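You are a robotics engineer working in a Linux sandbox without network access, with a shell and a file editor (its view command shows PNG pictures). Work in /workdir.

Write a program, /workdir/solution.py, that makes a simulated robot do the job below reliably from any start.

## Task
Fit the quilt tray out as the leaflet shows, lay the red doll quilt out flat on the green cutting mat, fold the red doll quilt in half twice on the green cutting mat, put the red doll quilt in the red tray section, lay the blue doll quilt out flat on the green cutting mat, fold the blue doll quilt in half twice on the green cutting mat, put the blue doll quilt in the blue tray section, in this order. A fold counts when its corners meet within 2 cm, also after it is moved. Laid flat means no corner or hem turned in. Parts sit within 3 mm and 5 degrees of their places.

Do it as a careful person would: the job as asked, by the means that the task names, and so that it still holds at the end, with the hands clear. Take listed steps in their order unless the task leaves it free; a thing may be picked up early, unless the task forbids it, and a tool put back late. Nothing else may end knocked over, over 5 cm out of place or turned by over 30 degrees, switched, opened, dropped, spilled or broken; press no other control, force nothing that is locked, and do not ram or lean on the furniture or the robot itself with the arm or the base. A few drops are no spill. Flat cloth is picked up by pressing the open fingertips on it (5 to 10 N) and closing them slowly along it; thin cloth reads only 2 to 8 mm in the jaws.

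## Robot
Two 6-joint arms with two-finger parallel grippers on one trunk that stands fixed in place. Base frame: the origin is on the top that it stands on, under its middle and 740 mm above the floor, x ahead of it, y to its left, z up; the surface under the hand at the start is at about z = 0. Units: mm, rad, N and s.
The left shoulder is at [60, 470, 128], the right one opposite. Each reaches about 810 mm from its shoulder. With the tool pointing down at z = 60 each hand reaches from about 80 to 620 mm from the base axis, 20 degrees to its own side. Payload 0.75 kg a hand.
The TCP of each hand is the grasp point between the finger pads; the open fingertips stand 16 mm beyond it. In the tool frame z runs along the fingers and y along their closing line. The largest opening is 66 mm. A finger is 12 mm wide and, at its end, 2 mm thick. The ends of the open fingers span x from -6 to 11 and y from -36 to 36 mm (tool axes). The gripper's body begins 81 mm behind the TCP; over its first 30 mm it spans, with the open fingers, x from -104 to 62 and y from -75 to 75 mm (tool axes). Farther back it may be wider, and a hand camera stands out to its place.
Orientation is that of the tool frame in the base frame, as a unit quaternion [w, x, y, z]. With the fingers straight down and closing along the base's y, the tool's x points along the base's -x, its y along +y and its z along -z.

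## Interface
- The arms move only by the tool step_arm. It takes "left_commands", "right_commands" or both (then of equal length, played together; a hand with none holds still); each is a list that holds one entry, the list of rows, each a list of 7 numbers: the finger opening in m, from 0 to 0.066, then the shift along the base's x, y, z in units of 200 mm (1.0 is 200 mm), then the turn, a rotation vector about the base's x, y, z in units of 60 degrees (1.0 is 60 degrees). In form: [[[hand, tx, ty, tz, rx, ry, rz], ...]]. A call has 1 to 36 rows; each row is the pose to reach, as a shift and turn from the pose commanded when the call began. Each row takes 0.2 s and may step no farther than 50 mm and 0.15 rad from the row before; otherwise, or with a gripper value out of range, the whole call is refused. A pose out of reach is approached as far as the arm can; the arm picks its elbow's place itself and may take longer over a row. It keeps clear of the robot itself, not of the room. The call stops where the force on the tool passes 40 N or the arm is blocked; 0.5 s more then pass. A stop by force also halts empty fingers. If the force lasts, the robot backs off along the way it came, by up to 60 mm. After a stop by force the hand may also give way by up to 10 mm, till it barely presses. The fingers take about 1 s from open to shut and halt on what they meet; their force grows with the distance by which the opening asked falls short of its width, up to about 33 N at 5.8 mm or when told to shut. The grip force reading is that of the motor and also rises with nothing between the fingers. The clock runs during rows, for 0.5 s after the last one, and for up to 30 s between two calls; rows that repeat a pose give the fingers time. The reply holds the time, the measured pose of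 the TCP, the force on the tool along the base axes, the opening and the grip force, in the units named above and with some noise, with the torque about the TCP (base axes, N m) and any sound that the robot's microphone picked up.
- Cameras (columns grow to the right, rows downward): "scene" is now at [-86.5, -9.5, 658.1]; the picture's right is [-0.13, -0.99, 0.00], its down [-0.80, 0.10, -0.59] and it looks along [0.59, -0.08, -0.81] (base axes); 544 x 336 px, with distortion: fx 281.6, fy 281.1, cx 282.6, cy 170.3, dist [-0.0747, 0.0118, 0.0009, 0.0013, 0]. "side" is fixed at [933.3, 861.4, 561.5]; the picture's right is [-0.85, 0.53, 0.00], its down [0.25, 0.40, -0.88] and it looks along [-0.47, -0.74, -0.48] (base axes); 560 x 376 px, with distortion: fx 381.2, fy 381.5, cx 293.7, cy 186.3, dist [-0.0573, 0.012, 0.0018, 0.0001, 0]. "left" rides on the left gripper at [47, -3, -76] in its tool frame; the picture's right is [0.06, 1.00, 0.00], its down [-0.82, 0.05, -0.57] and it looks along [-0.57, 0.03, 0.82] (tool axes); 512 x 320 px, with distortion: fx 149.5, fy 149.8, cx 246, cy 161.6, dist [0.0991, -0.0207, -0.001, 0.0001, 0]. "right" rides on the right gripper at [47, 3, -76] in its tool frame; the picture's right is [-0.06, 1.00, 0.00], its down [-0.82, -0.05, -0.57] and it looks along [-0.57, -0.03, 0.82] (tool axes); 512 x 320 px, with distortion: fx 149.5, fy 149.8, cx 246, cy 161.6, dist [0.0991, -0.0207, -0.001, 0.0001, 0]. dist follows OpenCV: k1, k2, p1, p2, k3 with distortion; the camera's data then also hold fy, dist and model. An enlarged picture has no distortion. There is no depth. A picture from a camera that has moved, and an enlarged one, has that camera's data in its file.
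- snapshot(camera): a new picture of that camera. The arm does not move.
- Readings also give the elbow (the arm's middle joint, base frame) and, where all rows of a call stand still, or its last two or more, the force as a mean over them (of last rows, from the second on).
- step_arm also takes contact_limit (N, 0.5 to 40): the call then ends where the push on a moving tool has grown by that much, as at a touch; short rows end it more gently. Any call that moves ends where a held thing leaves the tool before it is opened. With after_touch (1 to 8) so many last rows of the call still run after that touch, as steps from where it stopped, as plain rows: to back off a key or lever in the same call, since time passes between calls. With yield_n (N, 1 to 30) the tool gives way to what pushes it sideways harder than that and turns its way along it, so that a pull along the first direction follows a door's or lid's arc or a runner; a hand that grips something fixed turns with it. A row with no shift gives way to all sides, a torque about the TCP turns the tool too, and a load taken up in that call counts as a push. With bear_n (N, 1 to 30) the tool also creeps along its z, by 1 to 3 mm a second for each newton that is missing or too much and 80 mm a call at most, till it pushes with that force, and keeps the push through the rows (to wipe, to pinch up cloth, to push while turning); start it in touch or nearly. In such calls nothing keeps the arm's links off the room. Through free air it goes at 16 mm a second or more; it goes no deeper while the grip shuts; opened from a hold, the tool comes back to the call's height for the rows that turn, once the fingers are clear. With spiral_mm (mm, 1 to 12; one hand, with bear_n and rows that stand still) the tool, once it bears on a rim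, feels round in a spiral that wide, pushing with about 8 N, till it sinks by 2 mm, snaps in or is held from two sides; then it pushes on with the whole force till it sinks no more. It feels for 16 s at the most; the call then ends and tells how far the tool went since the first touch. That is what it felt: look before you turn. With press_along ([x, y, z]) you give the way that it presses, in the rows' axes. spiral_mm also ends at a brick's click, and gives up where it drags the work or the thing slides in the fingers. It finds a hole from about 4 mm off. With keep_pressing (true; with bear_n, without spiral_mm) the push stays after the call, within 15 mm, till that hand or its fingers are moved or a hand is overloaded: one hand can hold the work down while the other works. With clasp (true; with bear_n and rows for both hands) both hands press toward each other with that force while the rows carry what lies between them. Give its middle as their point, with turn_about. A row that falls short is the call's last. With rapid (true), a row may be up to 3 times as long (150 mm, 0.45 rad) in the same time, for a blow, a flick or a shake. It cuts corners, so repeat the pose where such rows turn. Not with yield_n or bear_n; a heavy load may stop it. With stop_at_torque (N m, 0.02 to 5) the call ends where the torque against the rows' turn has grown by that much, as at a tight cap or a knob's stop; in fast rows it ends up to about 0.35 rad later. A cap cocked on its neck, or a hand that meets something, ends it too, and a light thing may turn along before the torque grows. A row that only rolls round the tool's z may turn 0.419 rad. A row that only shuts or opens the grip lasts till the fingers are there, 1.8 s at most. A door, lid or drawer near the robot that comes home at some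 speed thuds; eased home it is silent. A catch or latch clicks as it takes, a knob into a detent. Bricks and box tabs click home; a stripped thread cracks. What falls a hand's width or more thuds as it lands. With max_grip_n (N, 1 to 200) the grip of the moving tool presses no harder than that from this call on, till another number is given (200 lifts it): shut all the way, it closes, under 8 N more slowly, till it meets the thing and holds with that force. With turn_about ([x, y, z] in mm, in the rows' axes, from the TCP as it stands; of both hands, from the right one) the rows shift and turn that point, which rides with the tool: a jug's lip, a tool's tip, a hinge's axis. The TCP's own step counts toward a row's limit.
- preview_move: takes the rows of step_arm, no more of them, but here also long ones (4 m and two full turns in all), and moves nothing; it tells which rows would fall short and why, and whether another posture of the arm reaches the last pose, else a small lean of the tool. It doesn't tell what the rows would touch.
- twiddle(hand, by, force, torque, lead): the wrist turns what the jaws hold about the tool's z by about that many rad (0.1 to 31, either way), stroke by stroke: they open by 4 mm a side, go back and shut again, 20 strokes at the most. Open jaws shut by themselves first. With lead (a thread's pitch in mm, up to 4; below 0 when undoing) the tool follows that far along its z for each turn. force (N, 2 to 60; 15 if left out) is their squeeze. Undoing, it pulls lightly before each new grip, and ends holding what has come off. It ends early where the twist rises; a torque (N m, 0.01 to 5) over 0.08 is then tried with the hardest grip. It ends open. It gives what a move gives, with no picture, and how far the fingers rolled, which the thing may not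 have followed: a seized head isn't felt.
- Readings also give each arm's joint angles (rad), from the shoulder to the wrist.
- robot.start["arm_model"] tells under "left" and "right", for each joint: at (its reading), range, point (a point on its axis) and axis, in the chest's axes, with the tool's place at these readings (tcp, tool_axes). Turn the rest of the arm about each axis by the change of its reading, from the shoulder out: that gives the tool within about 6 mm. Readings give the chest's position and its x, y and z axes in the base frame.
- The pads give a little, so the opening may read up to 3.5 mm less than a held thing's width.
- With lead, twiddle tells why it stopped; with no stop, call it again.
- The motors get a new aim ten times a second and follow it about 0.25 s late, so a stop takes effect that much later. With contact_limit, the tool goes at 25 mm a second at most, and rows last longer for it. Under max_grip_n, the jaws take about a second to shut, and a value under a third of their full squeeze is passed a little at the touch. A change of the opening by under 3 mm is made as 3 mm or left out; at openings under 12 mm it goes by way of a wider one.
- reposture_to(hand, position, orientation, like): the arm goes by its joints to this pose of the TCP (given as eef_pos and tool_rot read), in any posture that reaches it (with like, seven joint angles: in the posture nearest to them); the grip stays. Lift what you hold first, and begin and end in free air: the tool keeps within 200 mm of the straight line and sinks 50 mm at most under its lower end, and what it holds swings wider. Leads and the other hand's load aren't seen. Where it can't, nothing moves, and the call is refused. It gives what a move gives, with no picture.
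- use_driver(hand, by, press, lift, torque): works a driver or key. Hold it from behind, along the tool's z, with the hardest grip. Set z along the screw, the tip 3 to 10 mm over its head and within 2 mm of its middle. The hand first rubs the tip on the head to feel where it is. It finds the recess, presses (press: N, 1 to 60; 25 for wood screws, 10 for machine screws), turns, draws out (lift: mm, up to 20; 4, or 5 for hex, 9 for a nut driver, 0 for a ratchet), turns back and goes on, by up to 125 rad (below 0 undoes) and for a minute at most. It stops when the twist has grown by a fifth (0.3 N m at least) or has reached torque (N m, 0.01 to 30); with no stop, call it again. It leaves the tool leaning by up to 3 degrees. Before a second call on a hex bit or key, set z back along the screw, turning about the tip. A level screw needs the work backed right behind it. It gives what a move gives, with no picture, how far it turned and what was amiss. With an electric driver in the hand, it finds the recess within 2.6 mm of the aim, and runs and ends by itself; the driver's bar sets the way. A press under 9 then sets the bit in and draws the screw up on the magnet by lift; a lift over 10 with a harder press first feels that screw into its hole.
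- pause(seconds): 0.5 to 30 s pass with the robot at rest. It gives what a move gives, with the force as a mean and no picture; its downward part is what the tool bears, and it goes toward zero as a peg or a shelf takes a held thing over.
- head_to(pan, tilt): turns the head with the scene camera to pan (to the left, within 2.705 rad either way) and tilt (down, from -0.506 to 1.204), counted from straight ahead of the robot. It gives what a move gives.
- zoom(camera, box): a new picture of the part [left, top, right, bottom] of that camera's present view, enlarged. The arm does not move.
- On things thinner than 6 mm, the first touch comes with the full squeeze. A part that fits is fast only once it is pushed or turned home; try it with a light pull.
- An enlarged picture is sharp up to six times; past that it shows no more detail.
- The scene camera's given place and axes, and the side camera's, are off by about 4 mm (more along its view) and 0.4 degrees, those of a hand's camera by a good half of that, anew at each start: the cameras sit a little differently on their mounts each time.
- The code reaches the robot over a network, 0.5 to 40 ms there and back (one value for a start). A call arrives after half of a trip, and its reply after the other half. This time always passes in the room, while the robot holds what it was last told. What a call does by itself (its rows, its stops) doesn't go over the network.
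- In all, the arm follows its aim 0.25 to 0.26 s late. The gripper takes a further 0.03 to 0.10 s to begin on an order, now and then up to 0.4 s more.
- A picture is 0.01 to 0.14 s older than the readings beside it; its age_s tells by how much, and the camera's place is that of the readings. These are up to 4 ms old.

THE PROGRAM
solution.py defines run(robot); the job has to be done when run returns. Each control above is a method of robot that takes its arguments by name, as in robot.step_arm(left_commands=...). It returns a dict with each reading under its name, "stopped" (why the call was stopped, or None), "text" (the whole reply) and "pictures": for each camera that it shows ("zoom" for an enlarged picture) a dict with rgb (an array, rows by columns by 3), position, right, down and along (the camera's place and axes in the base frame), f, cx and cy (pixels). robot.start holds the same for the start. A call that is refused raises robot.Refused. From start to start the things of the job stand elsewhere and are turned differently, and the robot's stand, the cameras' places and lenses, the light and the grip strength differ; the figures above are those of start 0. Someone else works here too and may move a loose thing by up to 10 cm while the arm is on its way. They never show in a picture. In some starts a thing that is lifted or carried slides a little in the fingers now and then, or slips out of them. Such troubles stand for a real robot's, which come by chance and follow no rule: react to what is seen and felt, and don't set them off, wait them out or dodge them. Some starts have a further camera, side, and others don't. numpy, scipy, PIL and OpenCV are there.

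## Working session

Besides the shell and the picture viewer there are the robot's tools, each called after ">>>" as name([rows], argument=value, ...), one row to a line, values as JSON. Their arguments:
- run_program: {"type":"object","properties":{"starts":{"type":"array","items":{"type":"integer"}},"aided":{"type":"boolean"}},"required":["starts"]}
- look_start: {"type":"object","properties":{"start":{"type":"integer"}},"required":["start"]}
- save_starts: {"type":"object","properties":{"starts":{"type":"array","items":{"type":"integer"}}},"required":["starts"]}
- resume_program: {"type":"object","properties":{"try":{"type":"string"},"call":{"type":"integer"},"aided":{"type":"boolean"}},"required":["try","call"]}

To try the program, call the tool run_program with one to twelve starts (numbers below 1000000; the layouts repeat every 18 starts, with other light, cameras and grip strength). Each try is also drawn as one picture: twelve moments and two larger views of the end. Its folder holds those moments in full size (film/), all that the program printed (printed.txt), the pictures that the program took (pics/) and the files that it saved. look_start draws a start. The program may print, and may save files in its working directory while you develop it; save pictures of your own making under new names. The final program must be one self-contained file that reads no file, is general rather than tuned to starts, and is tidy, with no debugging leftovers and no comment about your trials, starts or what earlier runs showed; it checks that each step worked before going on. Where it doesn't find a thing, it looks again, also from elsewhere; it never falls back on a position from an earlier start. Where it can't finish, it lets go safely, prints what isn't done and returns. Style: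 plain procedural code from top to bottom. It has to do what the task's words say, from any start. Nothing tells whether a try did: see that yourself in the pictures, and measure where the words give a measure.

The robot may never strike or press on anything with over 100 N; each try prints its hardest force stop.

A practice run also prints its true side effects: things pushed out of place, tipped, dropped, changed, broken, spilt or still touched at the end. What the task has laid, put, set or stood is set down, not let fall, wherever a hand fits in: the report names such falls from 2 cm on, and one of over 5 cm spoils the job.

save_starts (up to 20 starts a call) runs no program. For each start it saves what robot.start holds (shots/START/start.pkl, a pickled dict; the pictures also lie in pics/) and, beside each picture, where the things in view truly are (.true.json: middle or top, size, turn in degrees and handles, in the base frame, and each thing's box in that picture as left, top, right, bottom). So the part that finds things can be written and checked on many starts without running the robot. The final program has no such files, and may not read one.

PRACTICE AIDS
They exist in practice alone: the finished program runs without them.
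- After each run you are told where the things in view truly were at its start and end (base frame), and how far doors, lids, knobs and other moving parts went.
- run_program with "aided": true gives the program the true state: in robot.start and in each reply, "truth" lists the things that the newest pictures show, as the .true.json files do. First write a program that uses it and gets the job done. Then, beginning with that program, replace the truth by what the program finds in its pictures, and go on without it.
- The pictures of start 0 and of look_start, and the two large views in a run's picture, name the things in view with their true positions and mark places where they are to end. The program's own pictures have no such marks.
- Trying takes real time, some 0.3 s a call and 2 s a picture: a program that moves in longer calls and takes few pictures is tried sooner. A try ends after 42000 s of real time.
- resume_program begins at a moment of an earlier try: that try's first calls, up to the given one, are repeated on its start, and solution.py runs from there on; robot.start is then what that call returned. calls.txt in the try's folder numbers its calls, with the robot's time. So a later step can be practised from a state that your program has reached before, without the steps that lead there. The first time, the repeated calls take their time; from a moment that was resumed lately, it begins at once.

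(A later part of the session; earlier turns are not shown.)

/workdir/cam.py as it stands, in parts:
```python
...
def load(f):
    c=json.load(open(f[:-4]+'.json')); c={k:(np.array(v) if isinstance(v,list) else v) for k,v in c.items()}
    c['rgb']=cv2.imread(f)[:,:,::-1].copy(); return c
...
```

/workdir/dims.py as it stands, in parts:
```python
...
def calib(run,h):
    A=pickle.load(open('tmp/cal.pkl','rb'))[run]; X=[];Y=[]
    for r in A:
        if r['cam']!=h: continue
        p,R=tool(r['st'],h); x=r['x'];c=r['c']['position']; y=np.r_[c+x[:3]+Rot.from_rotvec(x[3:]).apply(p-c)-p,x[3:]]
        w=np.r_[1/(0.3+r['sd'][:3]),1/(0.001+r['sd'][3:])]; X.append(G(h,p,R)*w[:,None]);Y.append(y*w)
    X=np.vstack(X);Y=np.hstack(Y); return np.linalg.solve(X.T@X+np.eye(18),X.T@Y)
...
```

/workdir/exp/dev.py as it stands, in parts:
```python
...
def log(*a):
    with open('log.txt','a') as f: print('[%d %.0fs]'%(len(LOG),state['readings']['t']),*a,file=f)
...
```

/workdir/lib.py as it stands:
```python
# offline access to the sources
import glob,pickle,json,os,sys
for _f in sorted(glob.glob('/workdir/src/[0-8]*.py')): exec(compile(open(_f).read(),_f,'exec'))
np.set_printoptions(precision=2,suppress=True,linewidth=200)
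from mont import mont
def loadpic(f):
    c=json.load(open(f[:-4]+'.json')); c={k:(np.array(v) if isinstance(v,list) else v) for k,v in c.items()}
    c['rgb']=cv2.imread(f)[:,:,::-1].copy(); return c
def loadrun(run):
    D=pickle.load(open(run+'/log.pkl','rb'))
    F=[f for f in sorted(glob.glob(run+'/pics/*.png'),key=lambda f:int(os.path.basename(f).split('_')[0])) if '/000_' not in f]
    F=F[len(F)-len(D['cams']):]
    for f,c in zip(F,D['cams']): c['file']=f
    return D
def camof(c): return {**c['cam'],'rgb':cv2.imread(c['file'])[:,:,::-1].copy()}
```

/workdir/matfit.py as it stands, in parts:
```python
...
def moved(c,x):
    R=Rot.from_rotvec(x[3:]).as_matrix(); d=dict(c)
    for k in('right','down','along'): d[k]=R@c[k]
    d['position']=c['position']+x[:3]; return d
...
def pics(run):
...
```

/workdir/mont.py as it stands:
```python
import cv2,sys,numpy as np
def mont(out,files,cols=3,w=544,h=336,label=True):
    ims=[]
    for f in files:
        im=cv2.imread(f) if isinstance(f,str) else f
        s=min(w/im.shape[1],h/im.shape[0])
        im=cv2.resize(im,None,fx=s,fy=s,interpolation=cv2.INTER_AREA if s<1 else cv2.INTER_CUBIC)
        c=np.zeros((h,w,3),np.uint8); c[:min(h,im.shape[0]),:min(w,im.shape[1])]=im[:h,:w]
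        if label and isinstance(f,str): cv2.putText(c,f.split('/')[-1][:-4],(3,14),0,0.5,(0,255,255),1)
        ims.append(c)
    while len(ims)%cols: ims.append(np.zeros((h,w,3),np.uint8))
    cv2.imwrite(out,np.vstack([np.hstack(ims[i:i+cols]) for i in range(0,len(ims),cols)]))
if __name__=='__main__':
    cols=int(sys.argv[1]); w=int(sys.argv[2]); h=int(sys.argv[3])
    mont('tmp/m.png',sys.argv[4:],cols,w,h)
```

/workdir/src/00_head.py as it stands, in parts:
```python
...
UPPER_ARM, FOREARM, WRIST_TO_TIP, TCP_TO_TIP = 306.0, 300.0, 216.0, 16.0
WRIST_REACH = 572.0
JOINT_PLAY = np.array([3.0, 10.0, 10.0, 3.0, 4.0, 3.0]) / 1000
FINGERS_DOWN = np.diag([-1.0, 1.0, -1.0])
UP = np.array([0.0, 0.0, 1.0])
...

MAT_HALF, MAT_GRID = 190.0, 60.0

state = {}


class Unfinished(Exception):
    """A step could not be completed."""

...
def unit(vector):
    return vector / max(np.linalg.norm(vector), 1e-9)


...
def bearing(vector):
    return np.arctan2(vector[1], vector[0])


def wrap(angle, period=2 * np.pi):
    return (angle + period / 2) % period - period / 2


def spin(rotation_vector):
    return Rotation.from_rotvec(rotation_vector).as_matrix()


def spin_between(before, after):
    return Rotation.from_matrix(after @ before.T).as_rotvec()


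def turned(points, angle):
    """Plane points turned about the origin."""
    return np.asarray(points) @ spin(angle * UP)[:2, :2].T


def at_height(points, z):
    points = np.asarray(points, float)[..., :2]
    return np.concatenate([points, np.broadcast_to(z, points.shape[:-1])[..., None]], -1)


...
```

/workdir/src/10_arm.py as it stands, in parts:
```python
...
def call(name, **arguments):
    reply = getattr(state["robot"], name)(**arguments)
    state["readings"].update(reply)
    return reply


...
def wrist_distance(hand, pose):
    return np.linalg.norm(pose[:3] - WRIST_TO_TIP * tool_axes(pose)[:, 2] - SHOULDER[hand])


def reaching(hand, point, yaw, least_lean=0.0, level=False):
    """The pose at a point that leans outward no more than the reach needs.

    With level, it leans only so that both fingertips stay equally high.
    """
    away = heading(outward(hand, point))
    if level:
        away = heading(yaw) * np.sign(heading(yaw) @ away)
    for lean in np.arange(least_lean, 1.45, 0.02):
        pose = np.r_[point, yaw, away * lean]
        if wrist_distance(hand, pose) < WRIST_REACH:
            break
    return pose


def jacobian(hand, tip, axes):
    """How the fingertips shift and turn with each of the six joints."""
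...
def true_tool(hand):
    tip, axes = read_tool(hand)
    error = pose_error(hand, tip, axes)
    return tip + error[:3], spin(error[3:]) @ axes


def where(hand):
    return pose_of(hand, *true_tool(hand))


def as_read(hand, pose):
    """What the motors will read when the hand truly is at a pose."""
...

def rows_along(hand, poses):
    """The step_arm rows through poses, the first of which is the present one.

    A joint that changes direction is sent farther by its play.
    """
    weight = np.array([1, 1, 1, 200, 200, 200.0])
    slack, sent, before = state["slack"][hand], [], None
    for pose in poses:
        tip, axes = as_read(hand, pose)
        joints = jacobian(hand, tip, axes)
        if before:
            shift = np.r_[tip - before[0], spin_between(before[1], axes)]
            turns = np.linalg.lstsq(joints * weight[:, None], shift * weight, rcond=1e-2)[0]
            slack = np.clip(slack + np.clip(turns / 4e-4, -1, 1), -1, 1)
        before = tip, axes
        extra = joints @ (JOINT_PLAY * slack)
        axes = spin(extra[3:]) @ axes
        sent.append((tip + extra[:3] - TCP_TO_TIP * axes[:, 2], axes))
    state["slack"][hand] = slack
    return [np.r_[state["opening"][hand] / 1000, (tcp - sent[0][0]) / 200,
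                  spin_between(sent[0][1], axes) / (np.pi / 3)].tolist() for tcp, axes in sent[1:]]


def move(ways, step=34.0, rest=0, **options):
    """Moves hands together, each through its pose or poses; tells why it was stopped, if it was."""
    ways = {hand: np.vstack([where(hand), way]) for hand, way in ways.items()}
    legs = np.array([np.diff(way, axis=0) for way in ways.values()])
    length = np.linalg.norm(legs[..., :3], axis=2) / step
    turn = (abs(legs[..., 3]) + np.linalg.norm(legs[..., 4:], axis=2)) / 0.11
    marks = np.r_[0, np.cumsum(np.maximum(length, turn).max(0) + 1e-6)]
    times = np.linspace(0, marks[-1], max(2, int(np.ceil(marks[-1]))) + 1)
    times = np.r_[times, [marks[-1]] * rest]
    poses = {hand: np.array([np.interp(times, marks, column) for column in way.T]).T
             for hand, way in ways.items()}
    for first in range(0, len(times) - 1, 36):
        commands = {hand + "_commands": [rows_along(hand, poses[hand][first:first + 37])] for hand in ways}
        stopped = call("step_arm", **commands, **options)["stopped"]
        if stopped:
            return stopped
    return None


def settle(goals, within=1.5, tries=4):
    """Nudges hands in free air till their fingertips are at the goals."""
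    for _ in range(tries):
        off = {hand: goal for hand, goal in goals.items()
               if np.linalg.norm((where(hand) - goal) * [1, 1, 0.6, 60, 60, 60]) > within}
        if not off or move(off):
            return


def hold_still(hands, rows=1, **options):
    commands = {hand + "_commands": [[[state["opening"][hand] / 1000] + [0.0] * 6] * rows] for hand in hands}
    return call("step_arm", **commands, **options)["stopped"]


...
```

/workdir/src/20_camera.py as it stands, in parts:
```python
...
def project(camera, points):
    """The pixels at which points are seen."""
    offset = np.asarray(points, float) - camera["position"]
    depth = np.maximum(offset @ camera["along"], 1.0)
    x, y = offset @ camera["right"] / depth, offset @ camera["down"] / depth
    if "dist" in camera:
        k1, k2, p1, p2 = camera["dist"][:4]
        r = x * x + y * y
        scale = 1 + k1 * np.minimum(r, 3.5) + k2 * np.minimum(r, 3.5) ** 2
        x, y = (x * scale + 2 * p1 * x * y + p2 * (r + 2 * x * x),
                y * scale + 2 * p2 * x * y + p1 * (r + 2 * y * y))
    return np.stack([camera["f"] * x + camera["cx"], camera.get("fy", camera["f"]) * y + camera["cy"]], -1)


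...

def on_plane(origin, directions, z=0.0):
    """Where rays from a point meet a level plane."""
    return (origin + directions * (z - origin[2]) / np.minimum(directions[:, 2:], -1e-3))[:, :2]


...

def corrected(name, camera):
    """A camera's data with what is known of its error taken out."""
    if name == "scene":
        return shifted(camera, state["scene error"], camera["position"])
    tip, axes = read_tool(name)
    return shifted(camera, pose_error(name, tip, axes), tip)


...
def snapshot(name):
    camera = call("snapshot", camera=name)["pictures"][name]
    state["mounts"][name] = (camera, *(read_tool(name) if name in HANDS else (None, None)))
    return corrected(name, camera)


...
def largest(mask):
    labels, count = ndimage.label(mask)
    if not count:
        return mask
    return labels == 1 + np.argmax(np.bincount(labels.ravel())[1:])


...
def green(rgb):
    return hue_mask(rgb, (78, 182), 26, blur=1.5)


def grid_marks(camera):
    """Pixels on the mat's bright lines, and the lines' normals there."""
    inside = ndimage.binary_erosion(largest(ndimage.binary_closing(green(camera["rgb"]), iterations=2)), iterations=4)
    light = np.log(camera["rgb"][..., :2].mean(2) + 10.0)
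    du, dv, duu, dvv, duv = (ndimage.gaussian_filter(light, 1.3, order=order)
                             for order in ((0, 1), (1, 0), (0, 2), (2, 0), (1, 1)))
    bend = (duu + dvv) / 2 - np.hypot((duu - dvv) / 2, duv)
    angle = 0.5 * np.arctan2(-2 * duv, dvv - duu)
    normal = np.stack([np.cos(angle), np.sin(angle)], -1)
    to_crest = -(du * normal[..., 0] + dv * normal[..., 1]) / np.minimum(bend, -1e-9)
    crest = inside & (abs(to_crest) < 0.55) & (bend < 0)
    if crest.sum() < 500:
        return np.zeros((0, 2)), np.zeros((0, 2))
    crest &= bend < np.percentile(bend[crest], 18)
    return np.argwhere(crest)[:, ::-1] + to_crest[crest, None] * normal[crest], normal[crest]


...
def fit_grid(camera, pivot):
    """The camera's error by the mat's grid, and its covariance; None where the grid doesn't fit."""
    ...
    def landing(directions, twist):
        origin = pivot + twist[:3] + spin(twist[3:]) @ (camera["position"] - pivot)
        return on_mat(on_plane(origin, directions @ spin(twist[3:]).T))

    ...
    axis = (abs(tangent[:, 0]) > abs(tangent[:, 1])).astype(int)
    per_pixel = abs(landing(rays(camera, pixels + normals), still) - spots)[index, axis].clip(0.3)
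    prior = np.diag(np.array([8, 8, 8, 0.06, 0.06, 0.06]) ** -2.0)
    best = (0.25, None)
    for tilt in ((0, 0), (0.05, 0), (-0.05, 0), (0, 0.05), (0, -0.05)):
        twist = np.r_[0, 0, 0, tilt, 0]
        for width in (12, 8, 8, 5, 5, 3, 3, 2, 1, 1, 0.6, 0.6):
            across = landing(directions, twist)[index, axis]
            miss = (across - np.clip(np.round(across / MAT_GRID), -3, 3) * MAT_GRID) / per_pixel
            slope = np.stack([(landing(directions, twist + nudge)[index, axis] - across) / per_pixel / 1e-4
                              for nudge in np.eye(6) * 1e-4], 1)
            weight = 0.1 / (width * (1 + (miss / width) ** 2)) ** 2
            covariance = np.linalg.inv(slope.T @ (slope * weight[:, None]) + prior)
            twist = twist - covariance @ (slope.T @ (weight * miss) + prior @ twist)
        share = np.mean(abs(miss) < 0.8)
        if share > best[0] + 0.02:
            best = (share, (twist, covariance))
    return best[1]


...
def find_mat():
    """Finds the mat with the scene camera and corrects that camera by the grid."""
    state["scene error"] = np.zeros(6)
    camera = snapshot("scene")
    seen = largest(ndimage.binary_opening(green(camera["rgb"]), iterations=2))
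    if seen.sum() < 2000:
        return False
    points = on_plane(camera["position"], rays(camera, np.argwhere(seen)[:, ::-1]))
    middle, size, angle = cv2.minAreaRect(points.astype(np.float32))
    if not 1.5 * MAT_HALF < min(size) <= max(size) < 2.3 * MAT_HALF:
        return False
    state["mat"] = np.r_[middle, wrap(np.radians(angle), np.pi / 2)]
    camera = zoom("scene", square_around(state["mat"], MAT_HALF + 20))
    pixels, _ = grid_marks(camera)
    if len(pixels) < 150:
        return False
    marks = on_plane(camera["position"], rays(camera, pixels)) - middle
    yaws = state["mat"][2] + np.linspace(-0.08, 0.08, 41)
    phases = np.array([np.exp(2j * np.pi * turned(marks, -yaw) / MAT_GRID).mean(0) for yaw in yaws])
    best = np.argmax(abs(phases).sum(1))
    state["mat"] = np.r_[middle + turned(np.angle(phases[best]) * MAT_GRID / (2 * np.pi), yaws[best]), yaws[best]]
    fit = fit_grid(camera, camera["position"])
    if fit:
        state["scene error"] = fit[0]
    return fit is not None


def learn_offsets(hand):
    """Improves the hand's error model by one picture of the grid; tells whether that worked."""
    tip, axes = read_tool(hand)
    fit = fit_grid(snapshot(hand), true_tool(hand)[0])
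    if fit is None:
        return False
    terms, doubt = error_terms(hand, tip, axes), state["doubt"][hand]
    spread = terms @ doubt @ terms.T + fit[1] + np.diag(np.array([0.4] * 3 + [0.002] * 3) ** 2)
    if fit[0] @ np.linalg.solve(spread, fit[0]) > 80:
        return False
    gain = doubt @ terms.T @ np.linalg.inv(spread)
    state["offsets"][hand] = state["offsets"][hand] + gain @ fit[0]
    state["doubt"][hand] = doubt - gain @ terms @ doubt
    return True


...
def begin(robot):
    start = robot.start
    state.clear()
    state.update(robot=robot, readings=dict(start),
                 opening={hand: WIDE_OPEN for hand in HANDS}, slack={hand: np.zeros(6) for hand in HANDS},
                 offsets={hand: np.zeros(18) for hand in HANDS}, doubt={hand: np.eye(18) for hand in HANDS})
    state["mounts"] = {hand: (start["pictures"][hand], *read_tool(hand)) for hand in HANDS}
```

```bash
cd /workdir && python3 - <<'E'
import re
p='src/10_arm.py'; s=open(p).read()
a=s.index('def rows_along'); b=s.index('def move(')
s=s[:a]+'''def joint_turns(joints, shift):
    weight = np.array([1, 1, 1, 200, 200, 200.0])
    return np.linalg.lstsq(joints * weight[:, None], shift * weight, rcond=1e-2)[0]


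def rows_along(hand, poses, run_up=None):
    """The step_arm rows through poses, the first of which is the present one.

    A joint that changes direction is sent farther by its play. With run_up
    (a distance per pose), all joints come to the last pose the way they sink.
    """
    slack, sent, before = state["slack"][hand], [], None
    for index, pose in enumerate(poses):
        tip, axes = as_read(hand, pose)
        joints, back = jacobian(hand, tip, axes), 0.0
        if before and run_up:
            slack = np.where(joint_turns(joints, np.r_[-UP, 0, 0, 0]) < -3e-4, -1.0, 1.0)
            back = run_up[index] * RUN_UP
        elif before:
            turns = joint_turns(joints, np.r_[tip - before[0], spin_between(before[1], axes)])
            slack = np.clip(slack + np.clip(turns / 4e-4, -1, 1), -1, 1)
        before = tip, axes
        extra = joints @ ((JOINT_PLAY - back) * slack)
        axes = spin(extra[3:]) @ axes
        sent.append((tip + extra[:3] - TCP_TO_TIP * axes[:, 2], axes))
    state["slack"][hand] = slack
    return [np.r_[state["opening"][hand] / 1000, (tcp - sent[0][0]) / 200,
                  spin_between(sent[0][1], axes) / (np.pi / 3)].tolist() for tcp, axes in sent[1:]]


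'''+s[b:]
a=s.index('def settle'); b=s.index('def hold_still')
s=s[:a]+'''def miss(hand, goal):
    """How far a hand is from a pose; height and turns count for less."""
    return np.linalg.norm((where(hand) - goal) * [1, 1, 0.3, 40, 40, 40])


def settle(goals, within=0.6, tries=3):
    """Brings hands in free air exactly to poses: they back off upward and creep in."""
    run_up = [0, 0.2, 0.6, 1, 1, 0.7, 0.45, 0.28, 0.16, 0.08, 0.03, 0]
    far = {hand: goal for hand, goal in goals.items() if miss(hand, goal) > 8}
    if far:
        move(far)
    for _ in range(tries):
        commands = {}
        for hand, goal in goals.items():
            poses = [*np.linspace(where(hand), goal, 4), *[goal] * 8]
            commands[hand + "_commands"] = [rows_along(hand, poses, run_up)]
        call("step_arm", **commands)
        goals = {hand: goal for hand, goal in goals.items() if miss(hand, goal) > within}
        if not goals:
            return


'''+s[b:]
s=s.replace("def reaching(hand, point, yaw, least_lean=0.0, level=False):","def reaching(hand, point, yaw, least_lean=0.0, level=False, reach=WRIST_REACH):").replace("wrist_distance(hand, pose) < WRIST_REACH:","wrist_distance(hand, pose) < reach:")
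open(p,'w').write(s)
p='src/00_head.py'; s=open(p).read()
s=s.replace("FINGERS_DOWN =","RUN_UP = np.array([18.0, 45.0, 40.0, 28.0, 28.0, 28.0]) / 1000\nFINGERS_DOWN =")
open(p,'w').write(s)
p='src/20_camera.py'; s=open(p).read()
s=s.replace('''            twist = twist - covariance @ (slope.T @ (weight * miss) + prior @ twist)
''','''            twist = twist - covariance @ (slope.T @ (weight * miss) + prior @ twist)
            twist[:2] = turned(wrap(turned(twist[:2], -state["mat"][2]), MAT_GRID), state["mat"][2])
''')
s=s.replace("miss = (across","off = (across").replace("(miss / width)","(off / width)").replace("(weight * miss)","(weight * off)").replace("abs(miss) < 0.8)","abs(off) < 0.8) - 5 * np.mean(abs(landing(directions, twist)).max(1) > MAT_HALF + 5)")
s=s.replace('''def corrected(name, camera):
    """A camera's data with what is known of its error taken out."""
''','''def corrected(name, camera):
    """A camera's data with what is known of its error taken out."""
    camera = {**camera, "mat colour": state["mat colour"].get(name)}
''')
s=s.replace('''def grid_marks(camera):''','''def tones(rgb):
    """How magenta, how warm and how bright pixels are, on a log scale."""
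    return np.log(rgb + 10.0) @ np.array([[1, 1, 0], [-2, 0, 1], [1, -1, 0]])


def note_mat_colour(name, camera):
    state["mat colour"][name] = np.median(tones(camera["rgb"][largest(green(camera["rgb"]))]), 0)


def grid_marks(camera):''')
s=s.replace('''        state["scene error"] = fit[0]
''','''        state["scene error"] = fit[0]
        note_mat_colour("scene", camera)
''')
s=s.replace('''    fit = fit_grid(snapshot(hand), true_tool(hand)[0])
''','''    camera = snapshot(hand)
    fit = fit_grid(camera, true_tool(hand)[0])
''').replace('''    state["doubt"][hand] = doubt - gain @ terms @ doubt
''','''    state["doubt"][hand] = doubt - gain @ terms @ doubt
    note_mat_colour(hand, camera)
''').replace('''    state["mounts"] = {hand''','''    state["mat colour"] = {}
    state["mounts"] = {hand''')
open(p,'w').write(s)
E
cat > src/30_shapes.py <<'E'

# ---------------------------------------------------------------- finding the rigid things
# A thing's frame is a 4 x 4 matrix with its origin under its middle and its first axis along it.

def frame_of(place, axes):
    frame = np.eye(4)
    frame[:3, :3], frame[:3, 3] = axes, place
    return frame


def upright(place, yaw):
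    return frame_of(place, spin(yaw * UP))


def placed(frame, points):
    return np.asarray(points, float) @ frame[:3, :3].T + frame[:3, 3]


def twisted(frame, twist):
    """A frame shifted and turned in its own axes."""
    return frame @ frame_of(twist[:3], spin(twist[3:]))


def twist_between(before, after):
    step = np.linalg.inv(before) @ after
    return np.r_[step[:3, 3], spin_between(np.eye(3), step[:3, :3])]


def loop(points):
    return list(zip(points, points[1:] + points[:1]))


def rim(u, v, z):
    return loop([(-u, -v, z), (u, -v, z), (u, v, z), (-u, v, z)])


def prism(profile, depth):
    """The edges of a profile drawn out to both sides by a vector."""
    back, front = ([np.add(point, np.multiply(depth, side)) for point in profile] for side in (-1, 1))
    return loop(back) + loop(front) + list(zip(back, front))


def shape_of(edges, boxes, tops, spacing):
    """A thing's points along its edges, its solid boxes and its level faces (z, box, colour, outlined)."""
    points, directions = [], []
    for start, end in np.array(edges, float):
        count = max(2, int(np.linalg.norm(end - start) / spacing))
        points += [start + (end - start) * (index + 1) / (count + 1) for index in range(count)]
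        directions += [unit(end - start)] * count
    boxes = np.array(boxes, float).reshape(-1, 3, 2)
    return {"points": np.array(points), "directions": np.array(directions), "boxes": boxes, "tops": tops,
            "radius": float(np.hypot(*abs(boxes[:, :2]).max((0, 2))))}


def tray_shape():
    edges = rim(203, 106, 50) + rim(195, 98, 50) + rim(195, 98, FLOOR) + [((0, -92, FLOOR), (0, 92, FLOOR))] * 2
    walls = [(-203, 203, 98, 106, 0, 50), (-203, 203, -106, -98, 0, 50), (195, 203, -106, 106, 0, 50),
             (-203, -195, -106, 106, 0, 50), (-203, 203, -106, 106, 0, FLOOR)]
    tops = [(50, (-203, 203, -106, 106), None, True), (50, (-195, 195, -98, 98), None, True),
            (FLOOR, (-150, 0, -65, 65), "red", False), (FLOOR, (0, 150, -65, 65), "blue", False)]
    return shape_of(edges, walls, tops, 5.0)


def divider_shape():
    teeth = [(-97, -81), (-39, -21), (21, 39), (81, 97)]
    crest = [point for low, high in teeth
             for point in ((low, 0, NOTCH), (low, 0, 56), (high, 0, 56), (high, 0, NOTCH))]
    boxes = [(-97, 97, -6, 6, 0, NOTCH)] + [(low, high, -6, 6, 0, 56) for low, high in teeth]
    tops = [(56, (low, high, -6, 6), "pale", True) for low, high in teeth]
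    tops += [(NOTCH, (middle - 14, middle + 14, -6, 6), "pale", False) for middle in (-60, 0, 60)]
    return shape_of(prism([(-97, 0, 0), *crest[1:-1], (97, 0, 0)], (0, 6, 0)), boxes, tops, 2.5)


def block_shape(colour):
    profile = [(0, v, z) for v, z in ((-16, 0), (-7, 0), (-7, GROOVE), (7, GROOVE), (7, 0),
                                      (16, 0), (16, 32), (-16, 32))]
    boxes = [(-20, 20, -16, 16, GROOVE, 32), (-20, 20, 7, 16, 0, 32), (-20, 20, -16, -7, 0, 32)]
    return shape_of(prism(profile, (20, 0, 0)), boxes, [(32, (-20, 20, -16, 16), colour, True)], 1.5)


def likeness(camera, rgb, colour):
    """How well pixels match a colour, from 0 to 1; the mat serves as the white balance."""
    middle, spread = COLOURS[colour]
    return np.exp(-0.5 * (((tones(rgb) - camera["mat colour"] - middle) / spread) ** 2).sum(-1))


def box_means(image, box, half, reach):
    """An image's mean over a box (in cells from its middle), for all shifts up to a reach."""
    sums, size = cv2.integral(image.astype(np.float32)), 2 * reach + 1
    top, bottom, left, right = np.round(box).astype(int) + half - reach + [0, 1, 0, 1]
    total = sum(sign * sums[row:row + size, column:column + size]
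                for sign, row, column in ((1, bottom, right), (-1, top, right), (-1, bottom, left), (1, top, left)))
    return total / ((bottom - top) * (right - left))


def search(camera, shape, middle, reach, yaws, cell=1.5, allowed=None):
    """The score and frame of the best upright match of a thing's level faces round a place."""
    reach = int(reach / cell)
    half = reach + int(shape["radius"] / cell) + 3
    cells = np.stack(np.mgrid[-half:half + 1, -half:half + 1], -1) * cell
    shifts = cells[half - reach:half + reach + 1, half - reach:half + reach + 1]
    smooth = cv2.GaussianBlur(np.ascontiguousarray(camera["rgb"]), (0, 0), 0.8)
    best = (0.0, None)
    for yaw in yaws:
        frame, patches, outline, colour = upright(middle, yaw), {}, [], []
        for z, box, name, outlined in shape["tops"]:
            if z not in patches:
                pixels = project(camera, placed(frame, at_height(cells, z))).astype(np.float32)
                patch = cv2.remap(smooth, pixels[..., 0], pixels[..., 1], cv2.INTER_LINEAR).astype(np.float32)
                slopes = [np.tanh(np.linalg.norm(slope, axis=-1) / 30) for slope in np.gradient(patch, axis=(0, 1))]
                patches[z] = {None: patch, "slopes": slopes}
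            layers = patches[z]
            u0, u1, v0, v1 = np.array(box) / cell
            if outlined:
                outline += [box_means(layers["slopes"][0], (u, u, v0, v1), half, reach) for u in (u0, u1)]
                outline += [box_means(layers["slopes"][1], (u0, u1, v, v), half, reach) for v in (v0, v1)]
            if name:
                if name not in layers:
                    layers[name] = likeness(camera, layers[None], name)
                colour.append(box_means(layers[name], (u0 + 1, u1 - 1, v0 + 1, v1 - 1), half, reach))
        score = np.sqrt(np.clip(outline, 0, 1)).mean(0) ** 2 * np.mean(colour, 0)
        places = placed(frame, at_height(shifts, 0.0))
        if allowed:
            score = score * allowed(places)
        index = np.unravel_index(np.argmax(score), score.shape)
        if score[index] > best[0]:
            best = (float(score[index]), upright(places[index], yaw))
    return best


def hidden(eye, points, shape, frame):
    """Which points a thing hides from an eye."""
    inverse = np.linalg.inv(frame)
    start = placed(inverse, points)
    way = placed(inverse, eye) - start
    limits = (shape["boxes"] + [0.3, -0.3] - start[:, None, :, None]) / (way[:, None, :, None] + 1e-9)
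    enter, leave = limits.min(3).max(2), limits.max(3).min(2)
    return ((enter < leave) & (leave > 0) & (enter < 1)).any(1)


def edge_images(camera):
    """A picture's colour slopes, and where it doesn't show the dark robot."""
    if "slopes" not in camera:
        smooth = cv2.GaussianBlur(camera["rgb"].astype(np.float32), (0, 0), 1.0)
        camera["slopes"] = np.gradient(smooth, axis=(0, 1))[::-1]
        bright, chroma = smooth.max(2), np.ptp(smooth, axis=2)
        robot = ndimage.binary_opening((bright < 100) & (chroma < 28), iterations=2)
        camera["clear"] = ndimage.binary_erosion(~robot, iterations=5).astype(np.float32)
    return camera["slopes"], camera["clear"]


def sample(image, pixels):
    pixels = pixels.astype(np.float32)
    return cv2.remap(image, pixels[..., 0], pixels[..., 1], cv2.INTER_LINEAR)


def edge_offsets(camera, shape, frame, others, reach):
    """For a thing's visible edge points: the distance to the edge in the picture, its
    strength, how that distance changes with the frame, and the size of a pixel there."""
    (slope_u, slope_v), clear = edge_images(camera)
    points = placed(frame, shape["points"])
    pixels = project(camera, points)
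    depth = (points - camera["position"]) @ camera["along"]
    seen = (depth > 20) & (sample(clear, pixels[None])[0] > 0.9)
    for thing in ((shape, frame), *others):
        seen &= ~hidden(camera["position"], points, *thing)
    if seen.sum() < 5:
        return np.zeros(0), np.zeros(0), np.zeros((0, 6)), np.zeros(0)
    own, pixels, size = shape["points"][seen], pixels[seen], depth[seen] / camera["f"]
    tangent = project(camera, placed(frame, own + shape["directions"][seen])) - pixels
    normal = tangent[:, ::-1] * [-1, 1] / np.linalg.norm(tangent, axis=1, keepdims=True).clip(1e-6)
    steps = np.linspace(-1, 1, 31) * np.clip(reach / size, 2.5, 30)[:, None]
    probes = pixels[:, None] + steps[..., None] * normal[:, None]
    across = sample(slope_u, probes) * normal[:, None, :1] + sample(slope_v, probes) * normal[:, None, 1:]
    strength = np.linalg.norm(across, axis=2) * (sample(clear, probes) > 0.9)
    peak = (strength[:, 1:-1] >= strength[:, :-2]) & (strength[:, 1:-1] >= strength[:, 2:])
    choice = np.argmax(peak * np.sqrt(strength[:, 1:-1]) * np.exp(-np.linspace(-1, 1, 29) ** 2), 1)
    index = np.arange(len(own))
    change = np.stack([((project(camera, placed(twisted(frame, nudge), own)) - pixels) * normal).sum(1) / 1e-4
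                       for nudge in np.eye(6) * 1e-4], 1)
    return steps[index, choice + 1], strength[index, choice + 1] * peak[index, choice], change, size


def fit_edges(cameras, shape, frame, doubt, others=(), reach=4.0):
    """Refines a thing's frame by its edges; also gives the share of them that were found.

    doubt tells how far the frame may be off along and about its own axes.
    """
    first, prior = frame, np.diag(np.asarray(doubt, float) ** -2)
    for part in (1, 1, 0.7, 0.5, 0.35, 0.25, 0.25):
        found = [edge_offsets(camera, shape, frame, others, reach * part) for camera in cameras]
        off, strength, change, size = (np.concatenate(column) for column in zip(*found))
        if len(off) < 15:
            return first, 0.0
        width = np.maximum(0.4 * reach * part / size, 0.8)
        trust = strength ** 2 / (strength ** 2 + 10.0 ** 2)
        weight = 0.3 * trust / (width ** 2 + off ** 2) / (1 + (off / width) ** 2)
        normal_matrix = change.T @ (change * weight[:, None]) + prior
        frame = twisted(frame, np.linalg.solve(
            normal_matrix, change.T @ (weight * off) - prior @ twist_between(first, frame)))
    return frame, float(np.mean(trust * (abs(off) < np.maximum(1.2, 0.4 / size))))


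def extent(shape, frame, margin=0.0):
    """The corners of a box round a thing."""
    low, high = shape["boxes"][:, :, 0].min(0) - margin, shape["boxes"][:, :, 1].max(0) + margin
    return placed(frame, [(u, v, z) for u in (low[0], high[0]) for v in (low[1], high[1])
                          for z in (low[2] + margin, high[2])])

E
python3 - <<'E'
p='/workdir/src/00_head.py'; s=open(p).read()
s=s.replace('''MAT_HALF, MAT_GRID = 190.0, 60.0
''','''MAT_HALF, MAT_GRID = 190.0, 60.0
FLOOR, HOLDER_TOP, NOTCH, GROOVE = 6.0, 8.0, 44.0, 12.0
# Tones against the mat's, and their spread.
COLOURS = {"cedar": ((0.5, 0.78, -0.12), (0.13, 0.3, 0.3)), "lavender": ((0.83, 0, -0.08), (0.2, 0.2, 0.4)),
           "pale": ((0.2, 0.3, 0.25), (0.18, 0.3, 0.25)), "red": ((1.0, 0.95, -0.52), (0.2, 0.25, 0.5)),
           "blue": ((0.53, -0.39, -0.3), (0.15, 0.2, 0.5))}
''')
open(p,'w').write(s)
E
cat > tfit.py <<'E'
from lib import *
import lib, matfit, dims, time
cal=pickle.load(open('tmp/cal.pkl','rb'))
def draw(c,things):
    im=c['rgb'][:,:,::-1].copy(); im=cv2.resize(im,None,fx=2,fy=2,interpolation=cv2.INTER_CUBIC)
    for sh,fr in things:
        P=placed(fr,sh['points']); ok=(P-c['position'])@c['along']>20
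        for t in things: ok&=~hidden(c['position'],P,*t)
        for u in project(c,P[ok]): cv2.circle(im,(int((u[0]+.5)*2*8-4),int((u[1]+.5)*2*8-4)),8,(255,255,0),-1,cv2.LINE_AA,3)
    return im
def desc(fr,t): return np.r_[fr[:3,3]-[t['centre'][0],t['centre'][1],0],np.degrees(bearing(fr[:,0]))]
if __name__=='__main__':
  TR,DV,CE,LA=tray_shape(),divider_shape(),block_shape('cedar'),block_shape('lavender')
  for run in sorted(glob.glob('runs/005_*')):
    P=matfit.pics(run); T=P[0][3]['truth']; g=lambda n,k=0:[t for t in T if t['name']==n][k]
    mat=np.array(g('green cutting mat')['top'],float); C=[]
    for k in (4,5,6):
        c=matfit.moved(loadpic(run+'/pics/00%d_zoom.png'%k),cal[run][0]['x']); C.append(c)
    mc=np.median(tones(C[0]['rgb'][green(C[0]['rgb'])]),0)
    for c in C: c['mat colour']=mc
    t0=time.time()
    s,f=search(C[1],TR,mat+[0,-370,0],130,np.radians(np.arange(-12,13,2)),cell=3); f,q=fit_edges([C[1]],TR,f,[5,5,1,.003,.003,.03]); o='%s tray %.2f %.2f %s %d'%(run[9:],s,q,desc(f,g('oak quilt tray')).round(1),g('oak quilt tray')['yaw']+90)
    t1=time.time()
    s,f=search(C[2],DV,mat+[-80,-180,8],120,np.radians(np.arange(-10,11,2))); f,q=fit_edges([C[2]],DV,f,[3,3,1,.01,.01,.03],reach=3); o+=' div %.2f %.2f %s %d'%(s,q,desc(f,g('tray divider')).round(1),g('tray divider')['yaw'])
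    t2=time.time()
    s,f=search(C[2],LA,mat+[80,-180,8],150,np.radians(np.arange(60,121,6))); f,q=fit_edges([C[2]],LA,f,[3,3,1,.01,.01,.1],reach=3); o+=' lav %.2f %.2f %s'%(s,q,desc(f,g('lavender block')).round(1))
    got=[]
    for k in range(3):
        s,f=search(C[2],CE,mat+[80,-180,8],150,np.radians(np.arange(60,121,6)),allowed=lambda p:np.all([np.linalg.norm(p-x,axis=-1)>30 for x in got]+[p[...,0]>0],0)); f,q=fit_edges([C[2]],CE,f,[3,3,1,.01,.01,.1],reach=3); got.append(f[:3,3])
        d=min((desc(f,g('cedar block',j)) for j in (0,1)),key=lambda d:np.hypot(*d[:2])); o+=' ced %.2f %.2f %s'%(s,q,d[:2].round(1))
    print(o)
  print(t1-t0,t2-t1,(time.time()-t2)/4)
E
python3 tfit.py
```

```text
start0 tray 0.67 0.88 [ 0.5  0.6 -0.2  3. ] 3 div 0.54 0.79 [-0.4 -0.1  7.9 -0. ] 0 lav 0.71 0.89 [ 0.1  0.3  8.  89.6] ced 0.58 0.81 [0.4 0.2] ced 0.43 0.83 [1.5 0.1] ced 0.19 0.34 [-101.1  -36.5]
start12 tray 0.72 0.89 [ 0.   0.5 -0.3  0.7] 1 div 0.70 0.78 [-0.4 -0.3  7.9 -0. ] 0 lav 0.71 0.90 [ 0.1  0.1  7.9 89.7] ced 0.61 0.80 [0.4 0.1] ced 0.42 0.85 [1.4 0. ] ced 0.17 0.31 [  1.6 -36.8]
start14 tray 0.77 0.90 [-0.3  1.  -0.2 -2.8] -3 div 0.53 0.72 [-0.4  0.1  7.9 -0. ] 0 lav 0.77 0.91 [ 0.1  0.3  7.9 90. ] ced 0.61 0.84 [0.5 0.2] ced 0.57 0.84 [1.3 0.2] ced 0.20 0.39 [-102.2  -36.8]
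start15 tray 0.67 0.84 [ 0.2  0.1 -0.   0.4] 0 div 0.57 0.72 [ 0.1 -0.   8.   6.1] 6 lav 0.69 0.89 [ 0.3  0.4  8.  96.1] ced 0.46 0.73 [ 0.  -0.2] ced 0.31 0.84 [ 0.3 -0.1] ced 0.19 0.22 [-109.9  -43.1]
start19 tray 0.73 0.87 [ 0.5  0.2 -0.3 -0.7] -1 div 0.61 0.71 [-0.3  0.1  7.9 -0. ] 0 lav 0.77 0.89 [-0.1  0.2  8.  89.4] ced 0.65 0.78 [0.1 0.1] ced 0.51 0.82 [0.3 0.2] ced 0.15 0.34 [-102.1  -36.1]
start2 tray 0.71 0.87 [ 0.3  0.4 -0.4 -1.3] -1 div 0.60 0.70 [-0.2  0.5  8.  -0.4] 0 lav 0.80 0.89 [ 0.3  0.1  8.  89.2] ced 0.63 0.76 [0.6 0.3] ced 0.61 0.81 [ 1.  -0.4] ced 0.13 0.35 [-22.8  18.5]
start22 tray 0.75 0.87 [-0.1  1.1 -0.1 -0.1] 0 div 0.64 0.71 [-0.5  0.2  7.9 -0.1] 0 lav 0.75 0.88 [-0.1 -0.2  8.  89.6] ced 0.56 0.76 [ 0.2 -0.3] ced 0.39 0.75 [ 1.4 -0.5] ced 0.16 0.23 [-115.8  -33.3]
start24 tray 0.71 0.85 [ 0.1  0.8  0.  -0.1] 0 div 0.47 0.70 [-0.3  0.6  7.9 -0.8] -1 lav 0.73 0.90 [ 0.   0.1  8.  89. ] ced 0.49 0.77 [ 0.4 -0.3] ced 0.32 0.80 [1.1 0.1] ced 0.15 0.39 [  0.7 -39.7]
start3 tray 0.73 0.84 [ 0.3  0.6 -0.3 -0.2] 0 div 0.59 0.63 [-0.7  0.1  8.   3.2] 3 lav 0.68 0.88 [ 0.5 -0.3  7.9 93. ] ced 0.54 0.70 [-0.   0.2] ced 0.43 0.73 [0.3 0.2] ced 0.16 0.27 [-110.   -38.8]
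start31 tray 0.81 0.89 [ 0.5  0.3 -0.1  0.3] 0 div 0.64 0.74 [-0.5 -0.1  7.9 -0.1] 0 lav 0.81 0.88 [ 0.   0.   7.9 89.6] ced 0.70 0.81 [ 0.4 -0. ] ced 0.55 0.84 [ 1.3 -0.1] ced 0.13 0.33 [  1.8 -29.4]
start7 tray 0.68 0.85 [ 0.2  0.3 -0.1  0. ] 0 div 0.53 0.75 [-0.4 -0.6  7.9 -0.9] -1 lav 0.70 0.87 [ 0.1 -0.3  7.9 89.3] ced 0.43 0.76 [ 0.3 -0.5] ced 0.30 0.73 [-0.  -0.2] ced 0.14 0.23 [-156.7  -27.4]
start9 tray 0.67 0.85 [ 0.1  0.8 -0.1 -2.1] -2 div 0.38 0.72 [-0.4 -0.2  7.9 -1.9] -2 lav 0.67 0.91 [-0.1  0.5  8.  88. ] ced 0.37 0.77 [0.6 0.3] ced 0.28 0.75 [2.1 0.3] ced 0.18 0.25 [-117.   -32.1]
0.21965694427490234 0.3358767032623291 0.10765612125396729
```

```bash
cd /workdir && cat > tfit2.py <<'E'
from tfit import *
th=dims.calib('runs/005_start0','right'); C={}
for f,cn,kind,st,e in matfit.pics('runs/006_start0'):
    if cn=='right': C[int(f.split('/')[-1][:3])]=dims.fix(loadpic(f),st,'right',th)
DV0=upright([290,-195,8],0); LA0=upright([480,-195,8],np.pi/2); TR0=upright([379,-368,0],np.radians(3))
for n in (42,43,44,45,46,47,48):
    lib.NOTCH=n; sh=divider_shape(); print('notch',n,[ (round(q,2),f[:3,3].round(1)) for f,q in (fit_edges([C[k]],sh,DV0,[3,3,2,.01,.01,.03],reach=3) for k in (6,10,26))])
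for n in (8,9,10,11,12,13,14):
    lib.GROOVE=n; sh=block_shape('lavender'); print('groove',n,[ (round(q,2),f[:3,3].round(1)) for f,q in (fit_edges([C[k]],sh,LA0,[3,3,2,.01,.01,.1],reach=3) for k in (13,16,17))])
lib.NOTCH=44; lib.GROOVE=12
ims=[]
for k in (10,17,26,3):
    T=[(sh,fit_edges([C[k]],sh,f,[3,3,2,.01,.01,.05],reach=4)[0]) for sh,f in ((divider_shape(),DV0),(block_shape('lavender'),LA0),(tray_shape(),TR0))]
    ims.append(draw(C[k],T))
mont('tmp/m.png',ims,2,900,560)
E
python3 tfit2.py
```

```text
notch 42 [(0.51, array([ 290.9, -194.8,    8.1])), (0.59, array([ 290.6, -194. ,    9.1])), (0.55, array([ 291.2, -195.4,    8. ]))]
notch 43 [(0.71, array([ 290.9, -194.8,    8.4])), (0.72, array([ 290.7, -194. ,    8.2])), (0.81, array([ 291.2, -195.1,    8.1]))]
notch 44 [(0.73, array([ 290.8, -194.9,    7.9])), (0.69, array([ 291.1, -194.7,    8. ])), (0.8, array([ 291.2, -195.5,    7.8]))]
notch 45 [(0.74, array([ 290.8, -195. ,    7.2])), (0.67, array([ 291.3, -195.5,    7.7])), (0.78, array([ 291.1, -195.6,    7.3]))]
notch 46 [(0.53, array([ 290.9, -194.9,    7.6])), (0.56, array([ 291.3, -196. ,    7. ])), (0.53, array([ 291.2, -195.5,    7.7]))]
notch 47 [(0.48, array([ 290.9, -194.9,    8. ])), (0.32, array([ 291.1, -194.6,    8. ])), (0.54, array([ 291.2, -195.5,    7.8]))]
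notch 48 [(0.51, array([ 290.9, -194.9,    8. ])), (0.36, array([ 291. , -194.3,    7.9])), (0.56, array([ 291.2, -195.4,    7.7]))]
groove 8 [(0.73, array([ 481.8, -194.6,    7.3])), (0.79, array([ 480.9, -194.5,    6.9])), (0.72, array([ 480.7, -194.5,    7. ]))]
groove 9 [(0.73, array([ 481.8, -194.6,    7.2])), (0.81, array([ 480.9, -194.5,    6.9])), (0.71, array([ 480.7, -194.5,    7. ]))]
groove 10 [(0.74, array([ 481.8, -194.6,    7.2])), (0.81, array([ 480.9, -194.5,    6.9])), (0.74, array([ 480.7, -194.4,    7. ]))]
groove 11 [(0.74, array([ 481.8, -194.6,    7.2])), (0.8, array([ 480.9, -194.6,    7. ])), (0.73, array([ 480.7, -194.5,    7. ]))]
groove 12 [(0.74, array([ 481.8, -194.7,    7.3])), (0.8, array([ 480.9, -194.6,    7. ])), (0.71, array([ 480.8, -194.5,    7.1]))]
groove 13 [(0.75, array([ 481.8, -194.7,    7.3])), (0.8, array([ 480.9, -194.7,    7.1])), (0.71, array([ 480.8, -194.5,    7.1]))]
groove 14 [(0.74, array([ 481.8, -194.7,    7.3])), (0.79, array([ 480.9, -194.7,    7.1])), (0.68, array([ 480.8, -194.5,    7. ]))]
```

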